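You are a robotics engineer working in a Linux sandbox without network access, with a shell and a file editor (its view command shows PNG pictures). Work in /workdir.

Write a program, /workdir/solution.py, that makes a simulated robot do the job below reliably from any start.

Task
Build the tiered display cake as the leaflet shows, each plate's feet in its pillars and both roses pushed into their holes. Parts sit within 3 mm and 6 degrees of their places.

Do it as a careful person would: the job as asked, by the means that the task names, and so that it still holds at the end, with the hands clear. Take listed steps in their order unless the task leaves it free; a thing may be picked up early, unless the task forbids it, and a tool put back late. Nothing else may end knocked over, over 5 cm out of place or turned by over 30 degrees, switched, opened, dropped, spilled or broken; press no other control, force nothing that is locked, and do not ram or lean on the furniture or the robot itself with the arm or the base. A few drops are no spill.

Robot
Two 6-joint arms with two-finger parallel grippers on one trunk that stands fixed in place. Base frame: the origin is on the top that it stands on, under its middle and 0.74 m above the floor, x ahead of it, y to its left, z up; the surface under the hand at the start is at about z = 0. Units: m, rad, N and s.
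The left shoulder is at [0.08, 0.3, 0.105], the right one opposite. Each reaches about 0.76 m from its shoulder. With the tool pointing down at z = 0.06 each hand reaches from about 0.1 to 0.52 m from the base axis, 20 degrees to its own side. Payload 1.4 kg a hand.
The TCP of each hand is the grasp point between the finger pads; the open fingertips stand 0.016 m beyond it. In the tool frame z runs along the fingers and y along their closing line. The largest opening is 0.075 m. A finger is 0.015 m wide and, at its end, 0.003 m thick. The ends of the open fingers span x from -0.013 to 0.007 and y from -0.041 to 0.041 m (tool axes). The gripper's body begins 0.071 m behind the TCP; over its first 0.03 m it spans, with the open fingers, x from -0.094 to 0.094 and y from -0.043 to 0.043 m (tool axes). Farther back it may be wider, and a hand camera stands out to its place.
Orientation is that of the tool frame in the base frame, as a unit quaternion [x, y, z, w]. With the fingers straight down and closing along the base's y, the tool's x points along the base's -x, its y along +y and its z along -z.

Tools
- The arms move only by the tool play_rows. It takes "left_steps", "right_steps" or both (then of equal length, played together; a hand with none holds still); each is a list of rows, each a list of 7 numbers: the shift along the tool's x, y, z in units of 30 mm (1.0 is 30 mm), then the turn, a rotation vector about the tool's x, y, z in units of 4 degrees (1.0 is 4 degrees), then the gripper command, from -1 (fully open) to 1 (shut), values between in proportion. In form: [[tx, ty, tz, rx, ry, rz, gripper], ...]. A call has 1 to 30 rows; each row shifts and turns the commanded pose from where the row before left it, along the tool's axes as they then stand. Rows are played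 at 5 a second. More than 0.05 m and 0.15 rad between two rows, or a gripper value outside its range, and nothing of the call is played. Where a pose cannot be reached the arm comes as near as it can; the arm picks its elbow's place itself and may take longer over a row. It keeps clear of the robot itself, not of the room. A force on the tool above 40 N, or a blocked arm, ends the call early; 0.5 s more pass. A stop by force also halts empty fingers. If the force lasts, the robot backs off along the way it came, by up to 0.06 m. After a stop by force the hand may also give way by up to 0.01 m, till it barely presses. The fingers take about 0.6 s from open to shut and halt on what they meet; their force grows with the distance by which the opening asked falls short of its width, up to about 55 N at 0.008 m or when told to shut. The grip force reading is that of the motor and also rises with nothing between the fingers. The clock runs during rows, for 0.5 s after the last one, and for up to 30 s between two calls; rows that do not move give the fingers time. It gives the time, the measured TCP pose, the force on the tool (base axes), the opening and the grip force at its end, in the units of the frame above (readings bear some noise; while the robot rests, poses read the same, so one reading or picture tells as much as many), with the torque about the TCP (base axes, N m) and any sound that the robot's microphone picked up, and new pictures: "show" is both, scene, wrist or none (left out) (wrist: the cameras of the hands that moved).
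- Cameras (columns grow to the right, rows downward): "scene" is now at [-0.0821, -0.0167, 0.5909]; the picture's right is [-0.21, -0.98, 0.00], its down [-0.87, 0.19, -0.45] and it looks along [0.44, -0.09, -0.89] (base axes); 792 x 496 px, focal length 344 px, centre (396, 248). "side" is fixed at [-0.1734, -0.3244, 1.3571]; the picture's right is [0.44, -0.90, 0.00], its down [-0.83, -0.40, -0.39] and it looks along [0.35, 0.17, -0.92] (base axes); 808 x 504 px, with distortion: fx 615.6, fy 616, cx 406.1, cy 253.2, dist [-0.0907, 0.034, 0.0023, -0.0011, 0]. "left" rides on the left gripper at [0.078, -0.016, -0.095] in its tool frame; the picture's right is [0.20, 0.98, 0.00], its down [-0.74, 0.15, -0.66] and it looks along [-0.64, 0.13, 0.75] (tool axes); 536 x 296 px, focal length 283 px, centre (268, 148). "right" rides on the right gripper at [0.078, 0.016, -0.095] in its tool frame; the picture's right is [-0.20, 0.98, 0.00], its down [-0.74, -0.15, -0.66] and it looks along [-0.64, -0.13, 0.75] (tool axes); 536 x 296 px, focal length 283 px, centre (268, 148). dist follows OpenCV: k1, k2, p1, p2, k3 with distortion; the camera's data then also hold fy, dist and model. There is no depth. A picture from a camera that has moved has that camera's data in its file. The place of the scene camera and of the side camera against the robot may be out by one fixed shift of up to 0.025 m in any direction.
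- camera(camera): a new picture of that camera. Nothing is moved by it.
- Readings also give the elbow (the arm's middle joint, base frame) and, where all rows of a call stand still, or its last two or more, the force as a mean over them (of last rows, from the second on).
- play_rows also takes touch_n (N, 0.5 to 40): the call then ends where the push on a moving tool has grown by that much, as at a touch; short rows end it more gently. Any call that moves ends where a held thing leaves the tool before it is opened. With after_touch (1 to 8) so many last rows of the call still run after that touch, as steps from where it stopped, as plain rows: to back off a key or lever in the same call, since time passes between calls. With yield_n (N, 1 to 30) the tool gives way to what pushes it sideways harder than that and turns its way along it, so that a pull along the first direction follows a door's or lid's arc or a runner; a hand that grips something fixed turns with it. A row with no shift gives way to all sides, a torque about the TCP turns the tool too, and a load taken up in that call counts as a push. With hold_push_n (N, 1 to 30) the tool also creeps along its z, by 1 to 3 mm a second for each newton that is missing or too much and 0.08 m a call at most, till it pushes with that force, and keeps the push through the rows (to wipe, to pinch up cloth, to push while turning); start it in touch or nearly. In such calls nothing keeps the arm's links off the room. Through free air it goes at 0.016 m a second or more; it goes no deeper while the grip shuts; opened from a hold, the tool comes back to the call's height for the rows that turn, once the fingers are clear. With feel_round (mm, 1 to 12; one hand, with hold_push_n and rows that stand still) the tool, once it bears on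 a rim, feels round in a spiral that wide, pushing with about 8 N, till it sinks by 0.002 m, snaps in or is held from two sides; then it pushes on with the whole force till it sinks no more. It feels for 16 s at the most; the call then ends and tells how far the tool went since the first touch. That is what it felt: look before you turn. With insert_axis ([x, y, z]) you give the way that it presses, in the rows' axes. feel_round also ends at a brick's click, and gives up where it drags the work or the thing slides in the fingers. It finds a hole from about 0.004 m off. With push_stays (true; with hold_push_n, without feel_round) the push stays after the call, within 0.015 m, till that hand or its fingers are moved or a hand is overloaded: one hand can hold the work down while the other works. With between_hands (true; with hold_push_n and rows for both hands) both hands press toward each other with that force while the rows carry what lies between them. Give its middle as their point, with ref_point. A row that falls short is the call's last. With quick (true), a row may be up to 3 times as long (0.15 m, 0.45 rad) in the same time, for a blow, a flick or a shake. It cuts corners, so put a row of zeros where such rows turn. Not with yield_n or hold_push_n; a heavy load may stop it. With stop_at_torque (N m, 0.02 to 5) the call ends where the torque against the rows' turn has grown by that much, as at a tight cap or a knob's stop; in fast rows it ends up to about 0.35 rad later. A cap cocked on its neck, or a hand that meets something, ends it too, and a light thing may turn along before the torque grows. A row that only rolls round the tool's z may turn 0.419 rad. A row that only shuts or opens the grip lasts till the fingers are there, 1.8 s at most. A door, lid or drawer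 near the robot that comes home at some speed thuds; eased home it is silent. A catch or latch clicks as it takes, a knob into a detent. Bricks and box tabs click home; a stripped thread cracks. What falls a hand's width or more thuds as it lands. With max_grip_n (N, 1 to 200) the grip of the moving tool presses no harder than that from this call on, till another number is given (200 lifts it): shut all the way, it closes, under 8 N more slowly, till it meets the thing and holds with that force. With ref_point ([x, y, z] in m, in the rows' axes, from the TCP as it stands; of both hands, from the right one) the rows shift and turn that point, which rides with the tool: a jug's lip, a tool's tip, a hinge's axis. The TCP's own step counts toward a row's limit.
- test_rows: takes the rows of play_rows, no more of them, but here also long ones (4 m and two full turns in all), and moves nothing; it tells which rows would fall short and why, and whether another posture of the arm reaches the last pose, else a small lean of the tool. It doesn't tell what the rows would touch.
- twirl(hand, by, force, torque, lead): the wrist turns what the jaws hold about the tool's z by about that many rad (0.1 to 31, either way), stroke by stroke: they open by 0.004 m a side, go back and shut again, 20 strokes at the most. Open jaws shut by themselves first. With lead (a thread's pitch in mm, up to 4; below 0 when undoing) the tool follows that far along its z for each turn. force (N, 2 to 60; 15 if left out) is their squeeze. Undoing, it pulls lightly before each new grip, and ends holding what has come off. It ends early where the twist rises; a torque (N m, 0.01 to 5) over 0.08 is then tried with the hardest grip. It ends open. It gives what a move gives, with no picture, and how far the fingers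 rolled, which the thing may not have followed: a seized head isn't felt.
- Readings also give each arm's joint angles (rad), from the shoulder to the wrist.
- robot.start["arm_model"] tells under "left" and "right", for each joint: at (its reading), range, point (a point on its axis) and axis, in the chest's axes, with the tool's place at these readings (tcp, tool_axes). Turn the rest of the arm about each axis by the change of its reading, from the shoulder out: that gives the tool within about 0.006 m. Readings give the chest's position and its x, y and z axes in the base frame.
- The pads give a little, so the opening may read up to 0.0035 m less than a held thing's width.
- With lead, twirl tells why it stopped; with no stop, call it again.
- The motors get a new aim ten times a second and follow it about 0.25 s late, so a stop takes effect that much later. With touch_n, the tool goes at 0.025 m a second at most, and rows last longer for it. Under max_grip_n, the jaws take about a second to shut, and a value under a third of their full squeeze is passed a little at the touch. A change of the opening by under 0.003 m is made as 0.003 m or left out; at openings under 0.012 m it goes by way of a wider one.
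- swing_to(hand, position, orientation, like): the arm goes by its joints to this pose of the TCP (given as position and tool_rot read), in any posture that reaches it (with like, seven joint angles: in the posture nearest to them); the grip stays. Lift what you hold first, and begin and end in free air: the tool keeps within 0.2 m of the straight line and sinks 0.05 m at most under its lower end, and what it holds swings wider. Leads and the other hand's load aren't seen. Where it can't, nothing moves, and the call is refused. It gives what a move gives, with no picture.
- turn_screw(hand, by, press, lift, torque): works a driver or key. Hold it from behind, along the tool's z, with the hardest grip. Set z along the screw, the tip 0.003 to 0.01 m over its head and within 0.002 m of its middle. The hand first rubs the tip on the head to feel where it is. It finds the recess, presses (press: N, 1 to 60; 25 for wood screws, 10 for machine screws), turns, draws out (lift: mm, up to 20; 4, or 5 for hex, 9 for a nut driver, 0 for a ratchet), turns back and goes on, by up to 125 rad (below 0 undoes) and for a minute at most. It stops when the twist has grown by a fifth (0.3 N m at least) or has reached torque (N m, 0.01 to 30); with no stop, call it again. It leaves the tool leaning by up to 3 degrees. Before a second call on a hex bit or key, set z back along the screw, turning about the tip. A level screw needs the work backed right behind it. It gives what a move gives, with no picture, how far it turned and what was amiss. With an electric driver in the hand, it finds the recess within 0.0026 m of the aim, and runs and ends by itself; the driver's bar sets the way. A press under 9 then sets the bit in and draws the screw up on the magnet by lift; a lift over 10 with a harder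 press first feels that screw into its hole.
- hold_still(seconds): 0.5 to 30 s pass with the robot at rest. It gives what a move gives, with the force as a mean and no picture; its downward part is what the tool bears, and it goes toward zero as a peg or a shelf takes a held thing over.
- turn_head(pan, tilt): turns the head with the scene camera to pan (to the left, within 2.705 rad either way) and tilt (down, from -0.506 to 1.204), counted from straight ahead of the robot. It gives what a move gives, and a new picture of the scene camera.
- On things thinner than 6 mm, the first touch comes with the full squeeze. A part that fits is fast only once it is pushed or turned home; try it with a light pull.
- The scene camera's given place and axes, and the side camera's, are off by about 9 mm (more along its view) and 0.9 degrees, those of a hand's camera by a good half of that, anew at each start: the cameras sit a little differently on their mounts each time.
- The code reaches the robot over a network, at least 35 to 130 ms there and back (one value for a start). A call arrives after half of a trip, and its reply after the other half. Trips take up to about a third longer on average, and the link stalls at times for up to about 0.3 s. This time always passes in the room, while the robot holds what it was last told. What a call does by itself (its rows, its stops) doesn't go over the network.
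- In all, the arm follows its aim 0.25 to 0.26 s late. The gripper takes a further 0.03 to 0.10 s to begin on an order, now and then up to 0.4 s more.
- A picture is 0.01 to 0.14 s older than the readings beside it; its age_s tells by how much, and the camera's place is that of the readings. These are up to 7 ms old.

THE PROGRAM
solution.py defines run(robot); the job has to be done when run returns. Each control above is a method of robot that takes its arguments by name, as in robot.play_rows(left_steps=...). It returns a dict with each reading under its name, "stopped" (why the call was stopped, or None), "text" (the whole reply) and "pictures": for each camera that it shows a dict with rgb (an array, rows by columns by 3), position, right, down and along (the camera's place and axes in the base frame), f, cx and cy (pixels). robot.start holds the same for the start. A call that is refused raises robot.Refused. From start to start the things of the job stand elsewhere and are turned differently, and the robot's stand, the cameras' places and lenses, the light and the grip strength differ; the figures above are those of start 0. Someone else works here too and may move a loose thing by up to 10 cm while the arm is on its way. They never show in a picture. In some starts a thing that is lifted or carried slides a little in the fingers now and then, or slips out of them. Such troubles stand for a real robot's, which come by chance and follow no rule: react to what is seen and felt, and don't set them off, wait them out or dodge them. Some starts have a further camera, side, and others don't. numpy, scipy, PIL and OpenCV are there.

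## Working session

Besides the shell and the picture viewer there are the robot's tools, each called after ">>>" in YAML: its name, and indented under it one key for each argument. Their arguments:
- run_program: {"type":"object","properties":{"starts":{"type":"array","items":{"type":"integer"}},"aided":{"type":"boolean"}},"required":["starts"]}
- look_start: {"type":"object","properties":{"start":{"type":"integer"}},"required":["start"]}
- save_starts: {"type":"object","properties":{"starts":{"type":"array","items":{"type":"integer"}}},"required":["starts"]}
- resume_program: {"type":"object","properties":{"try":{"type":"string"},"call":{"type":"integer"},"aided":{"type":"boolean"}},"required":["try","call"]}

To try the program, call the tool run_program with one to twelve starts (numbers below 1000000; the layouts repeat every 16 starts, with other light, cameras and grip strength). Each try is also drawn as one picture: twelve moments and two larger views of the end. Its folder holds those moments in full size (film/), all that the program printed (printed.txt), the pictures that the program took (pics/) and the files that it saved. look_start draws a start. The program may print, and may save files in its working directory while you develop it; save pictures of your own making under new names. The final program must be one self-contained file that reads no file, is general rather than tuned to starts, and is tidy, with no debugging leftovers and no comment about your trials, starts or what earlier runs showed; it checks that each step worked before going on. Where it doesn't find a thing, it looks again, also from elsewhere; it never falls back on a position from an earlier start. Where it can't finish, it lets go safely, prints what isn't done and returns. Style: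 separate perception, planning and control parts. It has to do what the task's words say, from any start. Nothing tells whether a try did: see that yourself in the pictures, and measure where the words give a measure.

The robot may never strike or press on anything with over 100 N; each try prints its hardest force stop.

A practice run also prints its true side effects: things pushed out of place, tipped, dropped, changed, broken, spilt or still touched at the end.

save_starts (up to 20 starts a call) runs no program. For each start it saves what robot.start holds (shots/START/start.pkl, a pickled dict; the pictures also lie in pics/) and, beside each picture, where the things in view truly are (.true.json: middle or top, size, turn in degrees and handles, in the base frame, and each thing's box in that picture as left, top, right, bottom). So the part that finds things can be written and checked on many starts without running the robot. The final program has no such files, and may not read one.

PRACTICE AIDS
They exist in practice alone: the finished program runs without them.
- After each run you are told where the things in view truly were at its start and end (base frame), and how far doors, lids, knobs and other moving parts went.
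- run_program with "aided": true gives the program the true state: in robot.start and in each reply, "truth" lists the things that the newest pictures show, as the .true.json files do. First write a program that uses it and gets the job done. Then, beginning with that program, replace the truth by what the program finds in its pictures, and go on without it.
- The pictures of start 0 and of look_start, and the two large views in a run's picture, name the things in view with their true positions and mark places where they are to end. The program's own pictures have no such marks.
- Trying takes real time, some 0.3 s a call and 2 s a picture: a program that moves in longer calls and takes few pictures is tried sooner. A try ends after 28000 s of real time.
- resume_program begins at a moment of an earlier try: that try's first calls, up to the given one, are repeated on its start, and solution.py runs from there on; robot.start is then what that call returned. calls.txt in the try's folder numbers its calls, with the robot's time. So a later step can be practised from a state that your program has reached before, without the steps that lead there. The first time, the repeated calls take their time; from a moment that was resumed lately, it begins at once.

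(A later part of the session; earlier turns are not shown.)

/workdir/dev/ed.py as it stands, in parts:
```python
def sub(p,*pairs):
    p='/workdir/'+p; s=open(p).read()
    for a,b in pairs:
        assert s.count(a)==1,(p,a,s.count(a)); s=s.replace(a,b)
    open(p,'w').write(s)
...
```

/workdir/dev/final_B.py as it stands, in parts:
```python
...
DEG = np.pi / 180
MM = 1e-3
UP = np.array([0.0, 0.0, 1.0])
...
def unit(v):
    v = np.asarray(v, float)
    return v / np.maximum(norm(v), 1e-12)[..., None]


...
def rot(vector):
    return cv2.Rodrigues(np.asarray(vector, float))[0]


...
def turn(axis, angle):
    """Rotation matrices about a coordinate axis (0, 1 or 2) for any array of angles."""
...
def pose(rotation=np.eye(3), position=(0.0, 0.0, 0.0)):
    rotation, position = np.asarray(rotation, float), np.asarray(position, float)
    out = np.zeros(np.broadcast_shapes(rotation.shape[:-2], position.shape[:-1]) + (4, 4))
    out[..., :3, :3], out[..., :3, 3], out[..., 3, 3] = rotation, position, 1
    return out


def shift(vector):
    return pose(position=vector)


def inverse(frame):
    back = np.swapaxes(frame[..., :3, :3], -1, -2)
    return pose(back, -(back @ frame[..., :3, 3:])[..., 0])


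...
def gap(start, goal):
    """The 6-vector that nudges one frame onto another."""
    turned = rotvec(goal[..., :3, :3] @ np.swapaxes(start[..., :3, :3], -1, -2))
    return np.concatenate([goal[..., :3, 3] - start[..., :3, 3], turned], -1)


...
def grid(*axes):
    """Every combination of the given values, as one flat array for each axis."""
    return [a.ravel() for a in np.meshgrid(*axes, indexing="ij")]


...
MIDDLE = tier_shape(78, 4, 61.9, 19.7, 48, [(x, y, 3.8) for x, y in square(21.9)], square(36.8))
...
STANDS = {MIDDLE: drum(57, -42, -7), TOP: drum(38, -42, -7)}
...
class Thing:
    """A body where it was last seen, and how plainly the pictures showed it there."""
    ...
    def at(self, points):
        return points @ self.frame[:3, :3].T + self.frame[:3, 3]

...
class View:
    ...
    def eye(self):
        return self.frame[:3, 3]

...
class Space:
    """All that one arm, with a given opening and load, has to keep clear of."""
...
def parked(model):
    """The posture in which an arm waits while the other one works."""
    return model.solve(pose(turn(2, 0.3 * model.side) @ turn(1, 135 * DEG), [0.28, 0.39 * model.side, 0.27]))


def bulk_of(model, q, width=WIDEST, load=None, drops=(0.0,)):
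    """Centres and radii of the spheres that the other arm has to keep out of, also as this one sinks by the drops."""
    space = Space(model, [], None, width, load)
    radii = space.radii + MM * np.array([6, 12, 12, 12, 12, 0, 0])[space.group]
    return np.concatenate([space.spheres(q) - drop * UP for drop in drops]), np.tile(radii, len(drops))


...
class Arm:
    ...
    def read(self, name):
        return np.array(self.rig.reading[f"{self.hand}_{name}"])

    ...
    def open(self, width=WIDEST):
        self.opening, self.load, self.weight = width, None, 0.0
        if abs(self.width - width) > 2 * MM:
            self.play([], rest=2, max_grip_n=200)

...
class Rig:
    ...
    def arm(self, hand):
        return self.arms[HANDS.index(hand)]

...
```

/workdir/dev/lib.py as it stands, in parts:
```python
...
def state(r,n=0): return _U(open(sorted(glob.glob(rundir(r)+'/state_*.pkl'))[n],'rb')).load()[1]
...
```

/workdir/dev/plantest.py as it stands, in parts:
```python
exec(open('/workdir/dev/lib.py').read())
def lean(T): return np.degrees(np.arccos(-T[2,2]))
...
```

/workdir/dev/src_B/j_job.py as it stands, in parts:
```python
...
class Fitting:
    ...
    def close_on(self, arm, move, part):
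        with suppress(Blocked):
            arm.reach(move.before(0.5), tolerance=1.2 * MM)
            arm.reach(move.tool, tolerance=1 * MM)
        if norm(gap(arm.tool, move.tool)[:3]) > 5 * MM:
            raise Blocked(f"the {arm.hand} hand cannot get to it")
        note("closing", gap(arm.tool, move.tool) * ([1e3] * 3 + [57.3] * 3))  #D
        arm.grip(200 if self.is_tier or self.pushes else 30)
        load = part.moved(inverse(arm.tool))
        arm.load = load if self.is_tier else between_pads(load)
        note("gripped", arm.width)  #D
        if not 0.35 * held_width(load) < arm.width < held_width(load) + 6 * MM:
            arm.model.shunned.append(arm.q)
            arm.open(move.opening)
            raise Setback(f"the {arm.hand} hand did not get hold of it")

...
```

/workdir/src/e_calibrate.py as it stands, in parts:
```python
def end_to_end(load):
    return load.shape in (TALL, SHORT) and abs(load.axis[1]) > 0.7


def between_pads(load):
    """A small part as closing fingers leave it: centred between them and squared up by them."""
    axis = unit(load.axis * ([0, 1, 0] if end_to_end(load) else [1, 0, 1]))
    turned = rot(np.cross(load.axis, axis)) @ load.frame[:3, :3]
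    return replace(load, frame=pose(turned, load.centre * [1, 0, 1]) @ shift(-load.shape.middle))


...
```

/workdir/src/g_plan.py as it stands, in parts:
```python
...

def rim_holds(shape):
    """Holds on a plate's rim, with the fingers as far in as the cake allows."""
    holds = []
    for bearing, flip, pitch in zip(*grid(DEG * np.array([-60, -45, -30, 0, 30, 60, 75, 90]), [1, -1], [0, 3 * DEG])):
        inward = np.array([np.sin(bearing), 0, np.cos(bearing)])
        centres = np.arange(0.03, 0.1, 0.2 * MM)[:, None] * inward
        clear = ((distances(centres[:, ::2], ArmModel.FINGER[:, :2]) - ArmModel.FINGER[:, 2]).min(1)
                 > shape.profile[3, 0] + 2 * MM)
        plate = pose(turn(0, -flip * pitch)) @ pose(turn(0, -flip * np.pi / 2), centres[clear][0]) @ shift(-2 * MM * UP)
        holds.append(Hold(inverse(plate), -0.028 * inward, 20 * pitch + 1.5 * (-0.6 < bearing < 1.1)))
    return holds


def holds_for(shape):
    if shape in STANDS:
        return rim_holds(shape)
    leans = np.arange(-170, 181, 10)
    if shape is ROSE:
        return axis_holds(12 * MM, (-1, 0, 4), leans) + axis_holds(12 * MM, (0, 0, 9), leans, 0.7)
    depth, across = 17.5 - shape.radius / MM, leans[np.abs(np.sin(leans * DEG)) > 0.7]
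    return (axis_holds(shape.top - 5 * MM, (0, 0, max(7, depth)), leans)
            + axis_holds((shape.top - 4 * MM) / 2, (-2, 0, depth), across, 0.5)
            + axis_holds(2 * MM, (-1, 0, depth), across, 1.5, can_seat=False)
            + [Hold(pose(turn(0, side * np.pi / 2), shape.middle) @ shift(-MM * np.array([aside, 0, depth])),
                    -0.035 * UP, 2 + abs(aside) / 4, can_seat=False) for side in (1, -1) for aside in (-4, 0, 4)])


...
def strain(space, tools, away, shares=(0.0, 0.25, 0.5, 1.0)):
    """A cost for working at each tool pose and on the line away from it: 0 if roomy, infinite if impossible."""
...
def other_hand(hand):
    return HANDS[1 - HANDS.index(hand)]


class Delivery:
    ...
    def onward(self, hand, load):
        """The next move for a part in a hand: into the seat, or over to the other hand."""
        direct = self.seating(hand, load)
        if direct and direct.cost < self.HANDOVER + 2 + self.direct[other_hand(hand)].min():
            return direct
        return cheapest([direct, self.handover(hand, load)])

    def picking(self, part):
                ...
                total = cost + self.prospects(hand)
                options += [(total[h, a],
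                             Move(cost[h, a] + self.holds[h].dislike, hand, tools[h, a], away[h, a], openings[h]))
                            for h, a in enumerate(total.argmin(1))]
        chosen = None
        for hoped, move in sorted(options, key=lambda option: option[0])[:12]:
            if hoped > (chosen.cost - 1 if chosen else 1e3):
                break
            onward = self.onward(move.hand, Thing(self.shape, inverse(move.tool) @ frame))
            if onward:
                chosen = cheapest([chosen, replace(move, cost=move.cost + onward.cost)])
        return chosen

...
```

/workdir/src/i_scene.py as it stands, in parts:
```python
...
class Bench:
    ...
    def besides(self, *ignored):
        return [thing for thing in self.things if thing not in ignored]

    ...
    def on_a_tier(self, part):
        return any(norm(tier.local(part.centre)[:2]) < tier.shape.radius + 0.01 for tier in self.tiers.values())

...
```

```bash
cd /workdir && cat src/h_control.py; sed -n 1,244p src/a_geometry.py
```

```text
# ======================================================================================
# Control
# ======================================================================================

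class Setback(Exception):
    """A step did not go as planned; the job looks again and tries anew."""


class Blocked(Setback):
    """An arm could not get to where it was sent, but touched nothing."""


class Arm:
    """Moves one arm through rows, and corrects the lag of its soft joints by the readings."""

    FRICTION = DEG * np.array([0.2, 0.45, 0.35, 0.4, 0.5, 0.4])
    USUAL_LEAD = DEG * np.array([0, -0.3, -0.4, -0.3, 0, 0])
    WAIST_PLAY = np.array([0.002, 0, 0, 0, 0, 0])

    def __init__(self, rig, hand):
        self.rig, self.hand, self.model = rig, hand, ArmModel(hand)
        self.first_picture = rig.robot.start["pictures"][hand]
        self.model.mount = inverse(self.read_pose) @ picture_frame(self.first_picture)
        self.command = self.last_pose = self.read_pose
        self.heading, self.lag, self.lead = np.zeros((3, 6))
        self.opening = self.width
        self.load, self.weight, self.way_out = None, 0.0, None

    def read(self, name):
        return np.array(self.rig.reading[f"{self.hand}_{name}"])

    @property
    def read_pose(self):
        return pose(Rotation.from_quat(self.read("tool_rot")).as_matrix(), self.read("position"))

    def follow(self):
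        """Takes in a new reading. No weight loads the waist, so it trails its motor by the gears' play."""
        before, now = self.model.motors(np.array([self.last_pose, self.read_pose]))
        self.lag, self.last_pose = np.clip(self.lag + before - now, -self.WAIST_PLAY, self.WAIST_PLAY), self.read_pose

    @property
    def q(self):
        return self.model.true_joints(self.model.motors(self.read_pose) + self.lag)

    @property
    def aim(self):
        return self.model.motors(self.command) + self.model.offsets

    @property
    def tool(self):
        return self.model.tool(self.q)

    @property
    def width(self):
        return float(self.read("width"))

    @property
    def held(self):
        return self.load.moved(self.tool)

    @property
    def holds(self):
        return bool(self.load) and self.width > (1.5 if self.load.shape in STANDS else 4) * MM

    def anchor(self):
        """Makes the robot's commanded pose and this arm's idea of it one and the same."""
        note("anchoring", self.hand, np.degrees(self.aim - self.aim_for(self.q)).round(1), self.weight)  #D
        self.weight *= self.holds
        self.command = self.model.as_read(self.aim_for(self.q))
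        with suppress(self.rig.robot.Refused):
            self.rig.take(self.rig.robot.swing_to(
                hand=self.hand, position=self.command[:3, 3].tolist(), like=self.read("joint angles").tolist(),
                orientation=Rotation.from_matrix(self.command[:3, :3]).as_quat().tolist()))

    def play(self, corners, pace=0.01, rest=0, **options):
        """Goes through the joint corners at up to pace metres a row, and then rests for some rows."""
        aims = [self.aim]
        for corner in corners:
            steps = gap(*(self.model.tool(np.linspace(aims[-1], corner, 21))[part] for part in (np.s_[:-1], np.s_[1:])))
            length = 20 * max(norm(steps[:, :3]).max(), norm(steps[:, 3:]).max() / 4)
            change = corner - aims[-1]
            self.heading = np.where(np.abs(change) > 1e-4, np.sign(change), self.heading)
            aims += list(np.linspace(aims[-1], corner, 2 + int(length / pace))[1:])
        aims += [aims[-1]] * rest
        tools = self.model.as_read(np.array(aims))
        steps = gap(np.eye(4), inverse(tools[:-1]) @ tools[1:]) / np.repeat([0.03, 4 * DEG], 3)
        rows = np.c_[steps, np.full(len(steps), np.clip(1 - 2 * self.opening / WIDEST, -1, 1))].round(9)
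        for first in range(0, len(rows), 30):
            options[f"{self.hand}_steps"] = rows[first:first + 30].tolist()
            self.rig.take(self.rig.robot.play_rows(**options))
            stopped = self.rig.reading["stopped"]
            if stopped or "out of reach" in self.rig.reading["text"]:
                self.anchor()
                self.model.shunned.append(self.q)
                message = f"the {self.hand} arm's move ended early: {stopped or 'out of reach'}"
                raise Setback(message) if stopped else Blocked(message)
            self.command = tools[:first + 31][-1]

    def aim_for(self, q, force=0.0):
        """The command that holds the arm in a posture while its load bears down on something with a force."""
        if not self.load:
            return q + self.lead
        point = apply(self.model.tool(q), self.load.centre[None])[..., 0, :]
        return q + self.lead + yielding(self.model, q, point, (self.weight - force) * UP)

    def learn_lead(self):
        """At rest in free air, notes how far the command is ahead of the arm, and the load's share in that."""
        if self.weight:
            sag = (self.aim_for(self.q) - self.aim_for(self.q, 1.0)) / self.FRICTION
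            unusual = (self.lead + self.aim - self.aim_for(self.q) - self.USUAL_LEAD) / self.FRICTION
            self.weight = float(np.clip(self.weight + sag @ unusual / (sag @ sag + 3), 0.3, 6))
        self.lead = np.clip(self.lead + self.aim - self.aim_for(self.q), -5 * self.FRICTION, 5 * self.FRICTION)

    def travel(self, space, goal, pace=0.03):
        corners = space.route(self.q, goal) or space.route(self.q, goal, margin=0.008)
        if not corners:
            raise Blocked(f"the {self.hand} arm has no clear way")
        eased, self.lead, self.way_out = [], self.USUAL_LEAD, None
        for start, end in zip([self.q] + corners, corners):
            share = min(0.2, 0.03 / max(np.abs(end - start).max(), 1e-6))
            eased += [start + k * (end - start) for k in (share, 0.5, 1 - 2 * share, 1 - 0.5 * share, 1)]
        self.play(self.aim_for(np.array(eased)), pace, rest=1)
        if (np.abs(self.aim - self.aim_for(self.q)) > 3.5 * self.FRICTION).any():
            self.anchor()
        self.learn_lead()

    def glide(self, goal, pace=0.008):
        """Moves the tool along a straight line. Friction changes sides in the joints that turn back."""
        start = self.tool
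        way = gap(start, goal)
        count = 1 + int(max(norm(way[:3]), norm(way[3:]) / 4) / pace)
        q = self.model.solve(np.array([nudge(start, way * n / count) for n in range(1, count + 1)]))
        if not (self.model.slack(q) > -0.02).all():
            self.model.shunned.append(self.q)
            raise Blocked(f"a straight move of the {self.hand} arm leaves its reach")
        turning_back = np.clip((self.q - q) * self.heading, 0, self.FRICTION)
        self.play(self.aim_for(q) - self.heading * turning_back, 1.5 * pace, rest=1)

    @property
    def held_back(self):
        """Whether the tool is so far behind its command that it must be leaning on something."""
        return norm(gap(*self.model.tool(np.array([self.aim_for(self.q), self.aim])))[:3]) > 0.013

    def settle(self, goal, tolerance=0.5 * MM, point=np.zeros(3), until=lambda: False):
        """Corrects the command until the tool, and above all a point on it, rests at the goal."""
        q = self.model.solve(goal)
        for gain in (1.0, 0.9, 0.7, 0.6, 0.5, 0.5):
            miss = gap(self.tool @ shift(point), goal @ shift(point))
            settled = max(norm(miss[:3] / tolerance), norm(miss[3:] / tolerance) / 20) < 1
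            if self.held_back or until():
                return
            if settled or norm(miss[:3]) > 0.025 or not np.isfinite(q).all():
                break
            change = np.where(np.abs(q - self.q) > 0.03 * DEG, q - self.q, 0)
            self.play([self.aim + gain * (change - self.heading * self.FRICTION * (change * self.heading < 0))], rest=1)
        self.learn_lead()

    def reach(self, goal, pace=0.008, **settling):
        self.glide(goal, pace)
        self.settle(goal, **settling)

    def withdraw(self):
        """Goes back along the straight line by which the hand went in among things, as far as it reaches."""
        if self.way_out is not None:
            ends = [nudge(self.tool, share * gap(self.tool, self.way_out)) for share in (1.0, 0.8, 0.6)]
            self.glide(next((end for end in ends if self.model.slack(self.model.solve(end)) > -0.02), ends[-1]), 0.006)
        self.way_out = None

    def press(self, goal, force):
        """Pushes the load straight down with a force, on the upright line through the goal."""
        q = self.model.solve(shift(UP * (self.tool[2, 3] - goal[2, 3] - 1 * MM)) @ goal)
        self.play([self.aim_for(q if np.isfinite(q).all() else self.q, force)], rest=2)

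    def bear(self, weight):
        """Takes the load's weight over, or hands it back, without moving."""
        self.weight = weight
        self.play([self.aim_for(self.q)], rest=1)

    def open(self, width=WIDEST):
        self.opening, self.load, self.weight = width, None, 0.0
        if abs(self.width - width) > 2 * MM:
            self.play([], rest=2, max_grip_n=200)

    def grip(self, force):
        self.opening = 0.0
        self.play([], rest=4, max_grip_n=force)


def picture_frame(picture):
    axes = np.c_[picture["right"], picture["down"], picture["along"]]
    return pose(Rotation.from_matrix(axes).as_matrix(), picture["position"])


class Rig:
    """The robot: its two arms and its cameras."""

    def __init__(self, robot):
        self.robot, self.reading = robot, robot.start
        self.left, self.right = self.arms = [Arm(self, hand) for hand in HANDS]
        self.balances = {name: View(robot.start["pictures"][name], None, None).table_balance()
                         for name in HANDS + ("scene",)}

    @property
    def mishaps(self):
        """What ends an attempt: a setback, a refused call, or figures that do not work out."""
        return Setback, self.robot.Refused, ValueError

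    def take(self, reading):
        self.reading = reading
        for arm in self.arms:
            arm.follow()

    def arm(self, hand):
        return self.arms[HANDS.index(hand)]

    def other(self, arm):
        return self.right if arm is self.left else self.left

    def turn_head(self, aside):
        pan, tilt = self.robot.start["head pan, tilt"]
        self.robot.turn_head(pan=pan + aside, tilt=tilt)

    def look(self, arm=None):
        """A new view from an arm's camera, or from the head's."""
        name = arm.hand if arm else "scene"
        picture = self.robot.camera(camera=name)["pictures"][name]
        frame = arm.tool @ arm.model.mount if arm else picture_frame(picture)
        return View(picture, frame, Bulk([(a.model, a.q, a.width) for a in self.arms]), self.balances[name])
"""Builds the tiered display cake with a two-armed robot.

The file has five parts: geometry (the robot's and the parts' shapes), perception,
planning, control, and the job itself, which follows the leaflet's steps.
"""
from collections import Counter
from contextlib import suppress
from copy import copy
from dataclasses import dataclass, replace
from functools import cached_property

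import cv2
import numpy as np
from scipy import ndimage
from scipy.optimize import least_squares
from scipy.spatial.transform import Rotation

# ======================================================================================
# Geometry
# ======================================================================================

DEG = np.pi / 180
MM = 1e-3
UP = np.array([0.0, 0.0, 1.0])
HANDS = ("left", "right")


def norm(v):
    return np.linalg.norm(v, axis=-1)


def unit(v):
    v = np.asarray(v, float)
    return v / np.maximum(norm(v), 1e-12)[..., None]


def wrap(angle, period=2 * np.pi):
    return (angle + period / 2) % period - period / 2


def rot(vector):
    return cv2.Rodrigues(np.asarray(vector, float))[0]


def rotvec(matrix):
    return Rotation.from_matrix(matrix).as_rotvec()


def turn(axis, angle):
    """Rotation matrices about a coordinate axis (0, 1 or 2) for any array of angles."""
    angle = np.asarray(angle, float)
    i, j = (axis + 1) % 3, (axis + 2) % 3
    out = np.zeros(angle.shape + (3, 3))
    out[..., axis, axis] = 1
    out[..., i, i] = out[..., j, j] = np.cos(angle)
    out[..., j, i] = np.sin(angle)
    out[..., i, j] = -np.sin(angle)
    return out


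def pose(rotation=np.eye(3), position=(0.0, 0.0, 0.0)):
    rotation, position = np.asarray(rotation, float), np.asarray(position, float)
    out = np.zeros(np.broadcast_shapes(rotation.shape[:-2], position.shape[:-1]) + (4, 4))
    out[..., :3, :3], out[..., :3, 3], out[..., 3, 3] = rotation, position, 1
    return out


def shift(vector):
    return pose(position=vector)


def inverse(frame):
    back = np.swapaxes(frame[..., :3, :3], -1, -2)
    return pose(back, -(back @ frame[..., :3, 3:])[..., 0])


def apply(frame, points):
    return points @ np.swapaxes(frame[..., :3, :3], -1, -2) + frame[..., None, :3, 3]


def nudge(frame, step):
    """The frame shifted and turned about its own origin by a 6-vector in outer axes."""
    return pose(rot(step[3:6]) @ frame[:3, :3], frame[:3, 3] + step[:3])


def gap(start, goal):
    """The 6-vector that nudges one frame onto another."""
    turned = rotvec(goal[..., :3, :3] @ np.swapaxes(start[..., :3, :3], -1, -2))
    return np.concatenate([goal[..., :3, 3] - start[..., :3, 3], turned], -1)


def axis_frame(axis, origin):
    """A frame whose z is the axis and whose y is level."""
    axis = unit(axis)
    azimuth, tilt = np.arctan2(axis[..., 1], axis[..., 0]), np.arccos(np.clip(axis[..., 2], -1, 1))
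    return pose(turn(2, azimuth) @ turn(1, tilt), origin)


def levelled(frame, height):
    return pose(turn(2, np.arctan2(frame[1, 0], frame[0, 0])), [*frame[:2, 3], height])


def nearest_turn(frame, other):
    """Of a frame's four quarter turns about its z, the one that is most like another frame."""
    return min(frame @ pose(turn(2, np.arange(4) * np.pi / 2)), key=lambda turned: norm(gap(other, turned)[3:]))


def ring(radius, height, angles):
    return np.stack(np.broadcast_arrays(radius * np.cos(angles), radius * np.sin(angles), height), -1)


def grid(*axes):
    """Every combination of the given values, as one flat array for each axis."""
    return [a.ravel() for a in np.meshgrid(*axes, indexing="ij")]


class ArmModel:
    """Kinematics and bulk of one arm, with the corrections that calibration finds."""

    LOW = np.array([-2.58, -1.535, 0.035, -1.535, -1.535, -2.059])
    HIGH = np.array([2.58, 2.059, 3.054, 1.535, 1.535, 2.059])
    SHOULDER = np.array([0.02, 0.0, 0.0])
    UPPER = np.array([0.0, 0.0, 0.264])
    FORE = np.array([0.245, 0.0, 0.06])
    LINK = np.array([0.074, 0.0, 0.0])
    TOOL = pose([[0, 0, 1], [0, 1, 0], [-1, 0, 0]], [0.1663, 0.0, -0.044])
    # For each moving link: its centre of mass, its mass, and how many joints carry it.
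    MASSES = [((0, 0, 0.132), 1.4, 2), ((0.12, 0, 0.055), 1.0, 3),
              ((0.05, 0, 0.05), 0.45, 4), ((-0.04, 0, -0.125), 1.0, 6)]
    # Spheres (x, z, radius in mm) that fill one finger, in tool axes.
    FINGER = MM * np.array(
        [(-2, 14.5, 1.5), (3, 14.5, 1.5), (-7, 8, 1.7), (0, 9, 1.7),
         (6, 9, 1.7), (-14, 0, 2.5), (-5, 0, 2.5), (5, 0, 2.5)]
        + [(x, -12, 3) for x in (-24, -10, 4)] + [(x, -24, 4.5) for x in (-34, -22, -10, 3)]
        + [(x, -38, 7) for x in (-46, -30, -15, 0)] + [(x, -59, 11) for x in (-84, -64, -44, -23, -2)])

    def __init__(self, hand):
        self.side = 1 if hand == "left" else -1
        self.base = shift([0.06, 0.3 * self.side, 0.105])
        self.offsets, self.softness = np.zeros(6), np.ones(3)
        self.mount, self.skew = np.eye(4), np.eye(4)
        self.shunned = []
        lens_y = -17 * self.side
        body = [(x, y, -79, 13) for x in (-81, -56, -31, -6) for y in (-29, 0, 29)]
        body += [(-44, 0, z, 31) for z in (-115, -140, -165, -190)]
        body += [(x, lens_y * (x + 44) / 130, -122, 8) for x in (-5, 12, 29, 46, 63)]
        body += [(87, lens_y + y, -108, 18) for y in (-11, 11)]
        links = [[(0, 0, -70, 48), (10, 0, -10, 62)],
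                 [(0, 0, z, 42) for z in (55, 100, 145, 190)] + [(0, 0, 255, 54)],
                 [(25, 0, 45, 48)] + [(x, 0, 60, 35) for x in (80, 120, 160, 200)] + [(245, 0, 60, 42)],
                 [(35, 0, 15, 36), (74, 0, 66, 41)], body]
        self.links = [MM * np.array(spheres, float) for spheres in links]
        self.radii = np.concatenate([s[:, 3] for s in self.links] + [self.FINGER[:, 2]] * 2)
        self.group = np.repeat(np.arange(6), [len(s) for s in self.links] + [2 * len(self.FINGER)])
        self.round = (self.group < 5) & ~np.isclose(self.radii, 13 * MM)

    def frames(self, q):
        q = np.asarray(q)
        waist = self.base @ pose(turn(2, q[..., 0]))
        upper = waist @ pose(turn(1, q[..., 1]), self.SHOULDER)
        fore = upper @ pose(turn(1, q[..., 2] - np.pi / 2), self.UPPER)
        link = fore @ pose(turn(1, q[..., 3]), self.FORE)
        tool = link @ pose(turn(2, q[..., 4]) @ turn(0, q[..., 5]), self.LINK) @ self.TOOL
        return waist, upper, fore, link, tool

    def tool(self, q):
        return self.frames(q)[-1]

    def solve(self, tool):
        """Joint angles that put the tool at the given poses; NaN where out of reach."""
        wrist = inverse(self.base) @ tool @ inverse(self.TOOL)
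        x, y, z = np.moveaxis(wrist[..., :3, 3], -1, 0)
        waist = np.arctan2(y, x)
        rest = turn(2, -waist) @ wrist[..., :3, :3]
        yaw = np.arcsin(np.clip(rest[..., 1, 0], -1, 1))
        pitch = np.arctan2(-rest[..., 2, 0], rest[..., 0, 0])
        rest = turn(2, -yaw) @ turn(1, -pitch) @ rest
        roll = np.arctan2(rest[..., 2, 1], rest[..., 1, 1])
        out = np.hypot(x, y) - self.SHOULDER[0] - self.LINK[0] * np.cos(pitch)
        high = z + self.LINK[0] * np.sin(pitch)
        a, b = norm(self.UPPER), norm(self.FORE)
        cosine = (out ** 2 + high ** 2 - a * a - b * b) / (2 * a * b)
        bend = np.arccos(np.where(np.abs(cosine) < 1, cosine, np.nan))
        shoulder = np.arctan2(out, high) - np.arctan2(b * np.sin(bend), a + b * np.cos(bend))
        elbow = bend + np.arctan2(self.FORE[2], self.FORE[0])
        return np.stack([waist, shoulder, elbow, wrap(pitch - shoulder - elbow + np.pi / 2), yaw, roll], -1)

    def motors(self, read_pose):
        return self.solve(self.skew @ read_pose)

    def as_read(self, q):
        """The pose that the robot itself would give for a posture."""
        return inverse(self.skew) @ self.tool(q - self.offsets)

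    def slack(self, q):
        """How far (rad) a posture is from the joints' limits, from singular ones and from those that proved blocked."""
        read = self.as_read(q)
        versions = np.array([q, q - self.offsets, self.solve(read)])
        room = np.minimum(np.minimum(versions - self.LOW, self.HIGH - versions).min(-1), versions[..., 2] - 0.5).min(0)
        wrist = (inverse(self.base) @ read @ inverse(self.TOOL))[..., :2, 3]
        room = np.minimum(room, 3 * ((wrist * ring(1, 0, q[..., 0])[..., :2]).sum(-1) - 0.085))
        for posture in self.shunned:
            room = np.minimum(room, 0.045 + 0.5 * norm(q - posture) ** 2)
        return np.nan_to_num(room, nan=-1.0)

    def torques(self, q, point, force):
        """The joint torques with which the tool exerts a force at a point."""
        waist, upper, fore, link, tool = self.frames(q)
        wrist = tool @ inverse(self.TOOL)
        joints = zip((waist, upper, fore, link, link @ shift(self.LINK), wrist), (2, 1, 1, 1, 2, 0))
        return np.stack([(np.cross(point - frame[..., :3, 3], force) * frame[..., :3, axis]).sum(-1)
                         for frame, axis in joints], -1)

    def true_joints(self, motors):
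        """Where the links are, given the motors' angles: they sag, and rest on one side of the gears' play."""
        weight = sum(self.torques(motors, apply(frame, np.array([centre]))[..., 0, :], -9.8 * mass * UP)
                     * (np.arange(6) < joints)
                     for frame, (centre, mass, joints) in zip(self.frames(motors)[1:], self.MASSES))
        sag = weight * np.repeat(self.softness[:2] * [0.0008, 0.004], 3)
        play = 0.0025 * self.softness[2] * np.tanh(weight / [1e3, 0.3, 0.3, 0.05, 0.05, 0.05])
        return motors + self.offsets + sag + play

    def fingertips(self, width):
        """The corners of the fingers that the hand's camera sees as their ends."""
        return np.array([(7.4 * MM, s * (width / 2 + 0.9 * MM) - 0.4 * MM * self.side, 11.3 * MM) for s in (1, -1)])

    def finger_centres(self, width):
        x, z, radius = self.FINGER.T
        return np.concatenate([np.c_[x, s * (width / 2 + radius), z] for s in (1, -1)])

    @staticmethod
    def hand_solids(width):
        """Both fingers and the gripper's body as planes (n, d), inside where n.p < d."""
        half = width / 2
        fingers = [[(0, -s, 0, -half - 0.0008), (1, 0, 0, 0.008), (0, 0, 1, 0.0155), (0, 0, -1, 0.07),
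                    (-1, 0, 0.9, 0.02), (0, s, 0.3, half + 0.008)] for s in (1, -1)]
        body = [(1, 0, 0, 0.012), (-1, 0, 0, 0.096), (0, 1, 0, 0.045), (0, -1, 0, 0.045),
                (0, 0, 1, -0.062), (0, 0, -1, 0.094)]
        return np.array(fingers + [body])

    def spheres(self, q, width):
        frames = self.frames(q)
        parts = [apply(frame, link[:, :3]) for frame, link in zip(frames, self.links)]
        return np.concatenate(parts + [apply(frames[-1], self.finger_centres(width))], -2)
```

```bash
cd /workdir && ls -d runs/04[0-8]* | tr '\n' ' '; cat dev/plantest.py; cat > /tmp/t74c.py <<'EOF'
exec(open('/workdir/dev/lib.py').read())
src=open('/workdir/src/g_plan.py').read()
def variant(pitches,bearings='[-60, -45, -30, 0, 30, 60, 75, 90]'):
    s=src[src.index('def rim_holds'):src.index('def holds_for')].replace('[0, 3 * DEG]','DEG*np.array(%r)'%pitches).replace('[-60, -45, -30, 0, 30, 60, 75, 90]',bearings)
    exec(s,globals())
for run in sys.argv[1:]:
    k,shape=5,MIDDLE
    b=state(run,k); M={a.hand:a.model for a in b.rig.arms}
    for m in M.values(): m.shunned.clear()
    part=b.tiers[shape]; b.loose=[p for p in b.loose if not b.on_a_tier(p)]
    print(run,part.centre,np.degrees(M['right'].offsets).round(1), (gap(np.eye(4),M['right'].skew)*([1e3]*3+[57.3]*3)).round(1))
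    sf=lambda hand,width,load=None: Space(M[hand],b.besides(part),bulk_of(M[other_hand(hand)],parked(M[other_hand(hand)])),width,load)
    for P in ([0,3],[0,3,6],[0,3,6,9]):
        variant(P); holds=rim_holds(shape)
        az=pose(turn(2,np.arange(0,360,2)*DEG)); grasps=np.array([az@h.tool for h in holds]); backs=np.array([[h.back]*len(az) for h in holds])
        tools=part.frame@grasps; back=(tools[...,:3,:3]@backs[...,None])[...,0]
        out=[]
        o0=M['right'].offsets.copy()
        for d4 in (-7,0,7):
            for d5 in (-4,0,4):
                M['right'].offsets=o0*[1,1,1,0,0,1]+DEG*np.array([0,0,0,d4,d5,0])
                c=strain(sf('right',.018),tools,back); out.append('%d/%.0f'%(np.isfinite(c).sum(),c.min()))
        M['right'].offsets=o0
        c=strain(sf('left',.018),tools,back)
        print(P,out,'left',np.isfinite(c).sum(),c.min())
EOF
python3 /tmp/t74c.py 048_start74 044_start71
```

```text
runs/040_start44 runs/040_start46 runs/040_start48 runs/040_start49 runs/040_start50 runs/040_start51 runs/040_start52 runs/040_start53 runs/040_start54 runs/040_start55 runs/040_start60 runs/040_start61 runs/041_start48 runs/042_start48 runs/043_start48 runs/044_start62 runs/044_start63 runs/044_start64 runs/044_start65 runs/044_start66 runs/044_start67 runs/044_start68 runs/044_start69 runs/044_start70 runs/044_start71 runs/044_start72 runs/044_start73 runs/045_start2 runs/046_start66 runs/047_start74 runs/047_start75 runs/047_start76 runs/047_start77 runs/047_start78 runs/047_start79 runs/047_start80 runs/047_start81 runs/047_start82 runs/047_start83 runs/047_start84 runs/047_start85 runs/048_start74 runs/048_start82 runs/048_start83 exec(open('/workdir/dev/lib.py').read())
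def lean(T): return np.degrees(np.arccos(-T[2,2]))
for s in map(int,sys.argv[2:]):
    th,loose=layout(s); things=list(th.values())+loose; B=th[BOTTOM].frame; M=B@shift(UP*(BOTTOM.top+TALL.top)); T=M@shift(UP*(MIDDLE.top+SHORT.top))
    steps=[('pink rose',B@shift(BOTTOM.holes[4]))]+[('tall pillar',B@shift(BOTTOM.holes[i])) for i in (3,0,2,1)]+[('middle cake tier',M)]+[('short pillar',M@shift(MIDDLE.holes[i])) for i in (3,0,2,1)]+[('top cake tier',T),('red rose',T@shift(TOP.holes[0]))]
    print('layout',s,B[1,3])
    for name,seat in steps:
        part=next((p for p in things if p.name==name),None)
        if not part: print('  missing',name); continue
        things.remove(part); t=time.process_time()
        if sys.argv[1] in name+'*':
            sf=lambda hand,width,load=None,ignored=(): Space(ARMS[hand],things,bulk_of(ARMS[other_hand(hand)],parked(ARMS[other_hand(hand)])),width,load)
            D=Delivery(part.shape,seat,sf); m=D.picking(part); out='  %-12s %s '%(name[:12],part.centre[:2]); f=part.frame
            if m: out+='pick %s %.1f lean %.0f'%(m.hand,m.cost,lean(m.tool))+(' az %.0f b %.0f'%(np.degrees(np.arctan2(m.tool[1,2],m.tool[0,2])),np.degrees(np.arctan2(*(inverse(m.tool)@f)[[0,2],3])))if D.is_tier else '')
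            for k in range(4):
                if not m: out+=' FAIL'; break
                load=Thing(part.shape,inverse(m.tool)@f); m=D.onward(m.hand,load)
                if m and m.offer is None: out+=' | seat %s %.1f lean %.0f'%(m.hand,m.cost,lean(m.tool)); break
                if m: f=m.offer@load.frame; out+=' | over %.1f at %s yy %.1f zz %.1f'%(m.cost,f[:3,3].round(2),m.tool[:3,1]@m.offer[:3,1],m.tool[:3,2]@m.offer[:3,2])+(' b %.0f'%np.degrees(np.arctan2(*(inverse(m.tool)@f)[[0,2],3]))if D.is_tier else '')
            print(out,'%.1fs'%(time.process_time()-t))
        things.append(Thing(part.shape,seat))
048_start74 [ 0.289 -0.299  0.062] [ 0.1 -0.  -0.1  0.4 -1.7  0.5] [ 3.5  3.7 -2.1  0.2 -0.8  0.2]
[0, 3] ['0/inf', '5/3', '5/2', '0/inf', '4/3', '5/2', '0/inf', '3/3', '4/2'] left 0 inf
[0, 3, 6] ['6/3', '32/1', '32/1', '6/4', '31/1', '32/1', '6/4', '30/1', '31/1'] left 2 11.417433997330775
[0, 3, 6, 9] ['51/1', '77/0', '77/0', '51/1', '76/0', '77/0', '51/1', '75/0', '76/0'] left 4 10.164952569173202
044_start71 [ 0.291 -0.301  0.062] [-0.1 -0.1 -0.2 -3.8  1.5 -0.3] [-9.9 -1.9 -1.7  0.1 -1.  -0.2]
[0, 3] ['1/9', '7/2', '7/2', '1/9', '7/2', '7/2', '0/inf', '4/2', '4/2'] left 0 inf
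[0, 3, 6] ['9/3', '36/1', '36/1', '9/3', '36/1', '36/1', '7/3', '32/1', '32/1'] left 1 12.388256703441574
[0, 3, 6, 9] ['53/1', '81/0', '81/0', '54/1', '81/0', '81/0', '52/1', '77/0', '77/0'] left 3 9.189263327749732
```

```bash
cd /workdir && cp -r src dev/src_C && (python3 dev/plantest.py "cake tier" 0 1 2 3 4 5 6 7 > /tmp/p_old_a.txt & python3 dev/plantest.py "cake tier" 8 9 10 11 12 13 14 15 > /tmp/p_old_b.txt; wait) ; cat /tmp/p_old_a.txt /tmp/p_old_b.txt; grep -n "STAND\|^MIDDLE\|^TOP\|^BOTTOM" src/b_shapes.py
```

```text
layout 0 -0.15
  middle cake  [ 0.29 -0.4 ] pick right 7.3 lean 87 az 10 b 90 | over 4.3 at [0.37 0.13 0.16] yy -1.0 zz -0.4 b 90 | seat left 0.0 lean 90 4.4s
  top cake tie [ 0.455 -0.405] pick right 2.4 lean 87 az 36 b 90 | seat right 0.1 lean 87 3.1s
layout 1 -0.15
  middle cake  [ 0.29 -0.4 ] pick right 7.3 lean 87 az 10 b 90 | over 4.3 at [0.37 0.13 0.16] yy -1.0 zz -0.4 b 90 | seat left 0.0 lean 90 4.9s
  top cake tie [ 0.455 -0.405] pick right 2.4 lean 87 az 36 b 90 | seat right 0.1 lean 87 3.5s
layout 2 -0.15
  middle cake  [ 0.29 -0.4 ] pick right 7.3 lean 87 az 10 b 90 | over 4.3 at [0.37 0.13 0.16] yy -1.0 zz -0.5 b 90 | seat left 0.0 lean 90 4.6s
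  top cake tie [ 0.455 -0.405] pick right 2.4 lean 87 az 36 b 90 | seat right 0.1 lean 87 3.2s
layout 3 -0.2
  middle cake  [ 0.29 -0.45] pick right 7.0 lean 87 az 4 b 90 | over 4.2 at [0.37 0.15 0.14] yy -1.0 zz -0.3 b 75 | seat left 0.0 lean 90 4.7s
  top cake tie [ 0.455 -0.455] pick right 3.4 lean 87 az 36 b 90 | seat right 0.1 lean 87 2.9s
layout 4 -0.15
  middle cake  [ 0.29 -0.4 ] pick right 7.3 lean 87 az 10 b 90 | over 4.3 at [0.37 0.13 0.16] yy -1.0 zz -0.4 b 90 | seat left 0.0 lean 90 4.9s
  top cake tie [ 0.455 -0.405] pick right 2.4 lean 87 az 36 b 90 | seat right 0.1 lean 87 3.5s
layout 5 -0.25
  middle cake  [ 0.29 -0.5 ] pick right 6.5 lean 87 az -2 b 90 | over 4.3 at [0.32 0.12 0.15] yy 1.0 zz -0.4 b 75 | seat left 0.0 lean 90 4.2s
  top cake tie [ 0.455 -0.505] pick right 4.4 lean 87 az 32 b 90 | seat right 0.1 lean 87 2.8s
layout 6 -0.2
  middle cake  [ 0.29 -0.45] pick right 7.1 lean 87 az 4 b 90 | over 4.4 at [0.37 0.06 0.17] yy -1.0 zz -0.3 b -60 | seat left 0.0 lean 90 4.5s
  top cake tie [ 0.455 -0.455] pick right 3.4 lean 87 az 36 b 90 | seat right 0.1 lean 87 3.0s
layout 7 -0.05
  middle cake  [ 0.29 -0.3 ] pick right 7.6 lean 87 az 32 b 90 | over 4.2 at [ 0.44 -0.26  0.13] yy -1.0 zz -0.4 b 90 | seat left 0.0 lean 90 4.8s
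  top cake tie [ 0.455 -0.305] pick right 2.0 lean 87 az 42 b 75 | seat right 0.0 lean 87 4.5s
layout 8 -0.15
  middle cake  [ 0.29 -0.4 ] pick right 7.4 lean 87 az 10 b 90 | over 4.5 at [0.4  0.08 0.2 ] yy -1.0 zz -0.6 b -60 | seat left 0.0 lean 90 4.5s
  top cake tie [ 0.455 -0.405] pick right 2.4 lean 87 az 36 b 90 | seat right 0.1 lean 87 3.0s
layout 9 -0.15
  middle cake  [ 0.29 -0.4 ] pick right 7.3 lean 87 az 10 b 90 | over 4.4 at [0.3  0.16 0.18] yy -1.0 zz -0.3 b 90 | seat left 0.0 lean 90 5.0s
  top cake tie [ 0.455 -0.405] pick right 2.4 lean 87 az 36 b 90 | seat right 0.1 lean 87 3.6s
layout 10 -0.05
  middle cake  [ 0.29 -0.3 ] pick right 7.9 lean 87 az 32 b 90 | over 4.5 at [ 0.45 -0.25  0.19] yy -1.0 zz -0.4 b 75 | seat left 0.0 lean 90 4.5s
  top cake tie [ 0.455 -0.305] pick right 2.0 lean 87 az 42 b 75 | seat right 0.0 lean 87 4.3s
layout 11 -0.05
  middle cake  [ 0.29 -0.3 ] pick right 7.6 lean 87 az 32 b 90 | over 4.2 at [ 0.44 -0.26  0.13] yy -1.0 zz -0.3 b 90 | seat left 0.0 lean 90 4.7s
  top cake tie [ 0.455 -0.305] pick right 2.0 lean 87 az 42 b 75 | seat right 0.0 lean 87 4.0s
layout 12 -0.15
  middle cake  [ 0.29 -0.4 ] pick right 7.3 lean 87 az 10 b 90 | over 4.3 at [0.4  0.18 0.17] yy -1.0 zz -0.4 b 90 | seat left 0.0 lean 90 4.6s
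  top cake tie [ 0.455 -0.405] pick right 2.4 lean 87 az 36 b 90 | seat right 0.1 lean 87 3.1s
layout 13 -0.15
  middle cake  [ 0.29 -0.4 ] pick right 7.4 lean 87 az 10 b 90 | over 4.5 at [0.41 0.12 0.19] yy -1.0 zz -0.5 b -45 | seat left 0.0 lean 90 4.9s
  top cake tie [ 0.455 -0.405] pick right 2.4 lean 87 az 36 b 90 | seat right 0.1 lean 87 3.2s
layout 14 -0.2
  middle cake  [ 0.29 -0.45] pick right 7.0 lean 87 az 4 b 90 | over 4.3 at [0.37 0.13 0.16] yy -1.0 zz -0.3 b 90 | seat left 0.0 lean 90 4.4s
  top cake tie [ 0.455 -0.455] pick right 3.4 lean 87 az 36 b 90 | seat right 0.1 lean 87 2.7s
layout 15 -0.15
  middle cake  [ 0.29 -0.4 ] pick right 7.3 lean 87 az 10 b 90 | over 4.3 at [0.4  0.18 0.17] yy -1.0 zz -0.3 b 75 | seat left 0.0 lean 90 4.4s
  top cake tie [ 0.455 -0.405] pick right 2.4 lean 87 az 36 b 90 | seat right 0.1 lean 87 3.2s
162:BOTTOM = tier_shape(115, 10, 95, 27, 64, [(x, y, 4.7) for x, y in square(36.8)] + [(0, 0, 3.2)])
163:MIDDLE = tier_shape(78, 4, 61.9, 19.7, 48, [(x, y, 3.8) for x, y in square(21.9)], square(36.8))
164:TOP = tier_shape(55, 4, 39, 19.7, 42, [(0, 0, 3.3)], square(21.9))
166:STAND_HEIGHT = 42 * MM
167:STANDS = {MIDDLE: drum(57, -42, -7), TOP: drum(38, -42, -7)}
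```

```bash
cd /workdir && python3 - <<'EOF'
exec(open('/workdir/dev/ed.py').read())
sub('src/e_calibrate.py',('''    """A small part as closing fingers leave it: centred between them and squared up by them."""
    axis = unit(load.axis * ([0, 1, 0] if end_to_end(load) else [1, 0, 1]))
    turned = rot(np.cross(load.axis, axis)) @ load.frame[:3, :3]
    return replace(load, frame=pose(turned, load.centre * [1, 0, 1]) @ shift(-load.shape.middle))
''','''    """A part as closing fingers leave it: centred between them and squared up by them."""
    is_tier = load.shape in STANDS
    axis = unit(load.axis * ([0, 1, 0] if is_tier or end_to_end(load) else [1, 0, 1]))
    turned, pinched = rot(np.cross(load.axis, axis)) @ load.frame[:3, :3], 2 * MM * UP if is_tier else load.shape.middle
    return replace(load, frame=pose(turned, load.at(pinched) * [1, 0, 1]) @ shift(-pinched))
'''))
sub('src/g_plan.py',('''    holds = []
    for bearing, flip, pitch in zip(*grid(DEG * np.array([-60, -45, -30, 0, 30, 60, 75, 90]), [1, -1], [0, 3 * DEG])):
''','''    holds, bearings = [], DEG * np.array([-60, -45, -30, 0, 30, 60, 75, 90])
    for bearing, flip, pitch in zip(*grid(bearings, [1, -1], DEG * np.array([0, 3, 6]))):
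'''),('20 * pitch + 1.5','400 * pitch ** 2 + 1.5'),
('''            onward = self.onward(move.hand, Thing(self.shape, inverse(move.tool) @ frame))''','''            onward = self.onward(move.hand, between_pads(Thing(self.shape, inverse(move.tool) @ frame)))'''))
sub('src/j_job.py',('''        arm.load = load if self.is_tier else between_pads(load)
''','''        arm.load = between_pads(load)
'''))
EOF
(python3 dev/plantest.py "cake tier" 0 1 2 3 4 5 6 7 > /tmp/p_new_a.txt & python3 dev/plantest.py "cake tier" 8 9 10 11 12 13 14 15 > /tmp/p_new_b.txt; wait) ; cat /tmp/p_new_a.txt /tmp/p_new_b.txt; grep -h -A3 "^c[0-9]* gripped" runs/044_start6[2-9]/log.txt | grep -c held
```

```text
layout 0 -0.15
  middle cake  [ 0.29 -0.4 ] pick right 7.3 lean 87 az 10 b 90 | over 4.3 at [0.37 0.13 0.16] yy -1.0 zz -0.4 b 90 | seat left 0.0 lean 90 6.6s
  top cake tie [ 0.455 -0.405] pick right 2.9 lean 87 az 36 b 90 | seat right 0.1 lean 87 5.3s
layout 1 -0.15
  middle cake  [ 0.29 -0.4 ] pick right 7.5 lean 87 az 10 b 90 | over 4.3 at [0.37 0.13 0.16] yy -1.0 zz -0.4 b 90 | seat left 0.0 lean 90 6.6s
  top cake tie [ 0.455 -0.405] pick right 2.9 lean 87 az 36 b 90 | seat right 0.1 lean 87 5.4s
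layout 2 -0.15
  middle cake  [ 0.29 -0.4 ] pick right 7.5 lean 87 az 10 b 90 | over 4.3 at [0.37 0.13 0.16] yy -1.0 zz -0.4 b 90 | seat left 0.0 lean 90 6.5s
  top cake tie [ 0.455 -0.405] pick right 2.9 lean 87 az 36 b 90 | seat right 0.1 lean 87 5.0s
layout 3 -0.2
  middle cake  [ 0.29 -0.45] pick right 7.0 lean 87 az 4 b 90 | over 4.2 at [0.37 0.15 0.14] yy -1.0 zz -0.3 b 90 | seat left 0.0 lean 90 5.3s
  top cake tie [ 0.455 -0.455] pick right 3.4 lean 87 az 36 b 90 | seat right 0.1 lean 87 4.5s
layout 4 -0.15
  middle cake  [ 0.29 -0.4 ] pick right 7.5 lean 87 az 10 b 90 | over 4.3 at [0.37 0.13 0.16] yy -1.0 zz -0.4 b 90 | seat left 0.0 lean 90 6.4s
  top cake tie [ 0.455 -0.405] pick right 2.9 lean 87 az 36 b 90 | seat right 0.1 lean 87 5.3s
layout 5 -0.25
  middle cake  [ 0.29 -0.5 ] pick right 6.6 lean 87 az -2 b 90 | over 4.3 at [0.32 0.12 0.15] yy 1.0 zz -0.4 b 75 | seat left 0.0 lean 90 4.6s
  top cake tie [ 0.455 -0.505] pick right 4.5 lean 87 az 32 b 90 | seat right 0.1 lean 87 4.2s
layout 6 -0.2
  middle cake  [ 0.29 -0.45] pick right 7.7 lean 87 az 4 b 90 | over 4.4 at [0.37 0.06 0.17] yy -1.0 zz -0.3 b -60 | seat left 0.0 lean 90 6.3s
  top cake tie [ 0.455 -0.455] pick right 3.4 lean 87 az 36 b 90 | seat right 0.1 lean 87 4.5s
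layout 7 -0.05
  middle cake  [ 0.29 -0.3 ] pick right 7.7 lean 87 az 32 b 90 | over 4.2 at [ 0.44 -0.26  0.13] yy -1.0 zz -0.4 b 90 | seat left 0.0 lean 90 7.7s
  top cake tie [ 0.455 -0.305] pick right 2.1 lean 87 az 42 b 75 | seat right 0.0 lean 87 6.5s
layout 8 -0.15
  middle cake  [ 0.29 -0.4 ] pick right 7.5 lean 87 az 10 b 90 | over 4.5 at [0.4  0.08 0.2 ] yy -1.0 zz -0.6 b -60 | seat left 0.0 lean 90 6.5s
  top cake tie [ 0.455 -0.405] pick right 2.9 lean 87 az 36 b 90 | seat right 0.1 lean 87 5.4s
layout 9 -0.15
  middle cake  [ 0.29 -0.4 ] pick right 7.5 lean 87 az 10 b 90 | over 4.4 at [0.3  0.16 0.18] yy -1.0 zz -0.3 b 90 | seat left 0.0 lean 90 6.5s
  top cake tie [ 0.455 -0.405] pick right 2.9 lean 87 az 36 b 90 | seat right 0.1 lean 87 5.3s
layout 10 -0.05
  middle cake  [ 0.29 -0.3 ] pick right 8.0 lean 87 az 32 b 90 | over 4.5 at [ 0.45 -0.25  0.19] yy -1.0 zz -0.3 b 90 | seat left 0.0 lean 90 7.3s
  top cake tie [ 0.455 -0.305] pick right 2.1 lean 87 az 42 b 75 | seat right 0.0 lean 87 6.5s
layout 11 -0.05
  middle cake  [ 0.29 -0.3 ] pick right 7.7 lean 87 az 32 b 90 | over 4.2 at [ 0.44 -0.26  0.13] yy -1.0 zz -0.3 b 90 | seat left 0.0 lean 90 7.2s
  top cake tie [ 0.455 -0.305] pick right 2.1 lean 87 az 42 b 75 | seat right 0.0 lean 87 6.7s
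layout 12 -0.15
  middle cake  [ 0.29 -0.4 ] pick right 7.5 lean 87 az 10 b 90 | over 4.3 at [0.4  0.18 0.17] yy -1.0 zz -0.3 b 90 | seat left 0.0 lean 90 6.6s
  top cake tie [ 0.455 -0.405] pick right 2.9 lean 87 az 36 b 90 | seat right 0.1 lean 87 4.8s
layout 13 -0.15
  middle cake  [ 0.29 -0.4 ] pick right 7.5 lean 87 az 10 b 90 | over 4.5 at [0.41 0.12 0.19] yy -1.0 zz -0.5 b -45 | seat left 0.0 lean 90 6.7s
  top cake tie [ 0.455 -0.405] pick right 2.9 lean 87 az 36 b 90 | seat right 0.1 lean 87 5.9s
layout 14 -0.2
  middle cake  [ 0.29 -0.45] pick right 7.1 lean 87 az 4 b 90 | over 4.3 at [0.37 0.13 0.16] yy -1.0 zz -0.3 b 90 | seat left 0.0 lean 90 6.4s
  top cake tie [ 0.455 -0.455] pick right 3.4 lean 87 az 36 b 90 | seat right 0.1 lean 87 4.4s
layout 15 -0.15
  middle cake  [ 0.29 -0.4 ] pick right 7.4 lean 87 az 10 b 90 | over 4.3 at [0.4  0.18 0.17] yy -1.0 zz -0.4 b 75 | seat left 0.0 lean 90 6.3s
  top cake tie [ 0.455 -0.405] pick right 2.9 lean 87 az 36 b 90 | seat right 0.1 lean 87 5.1s
35
```

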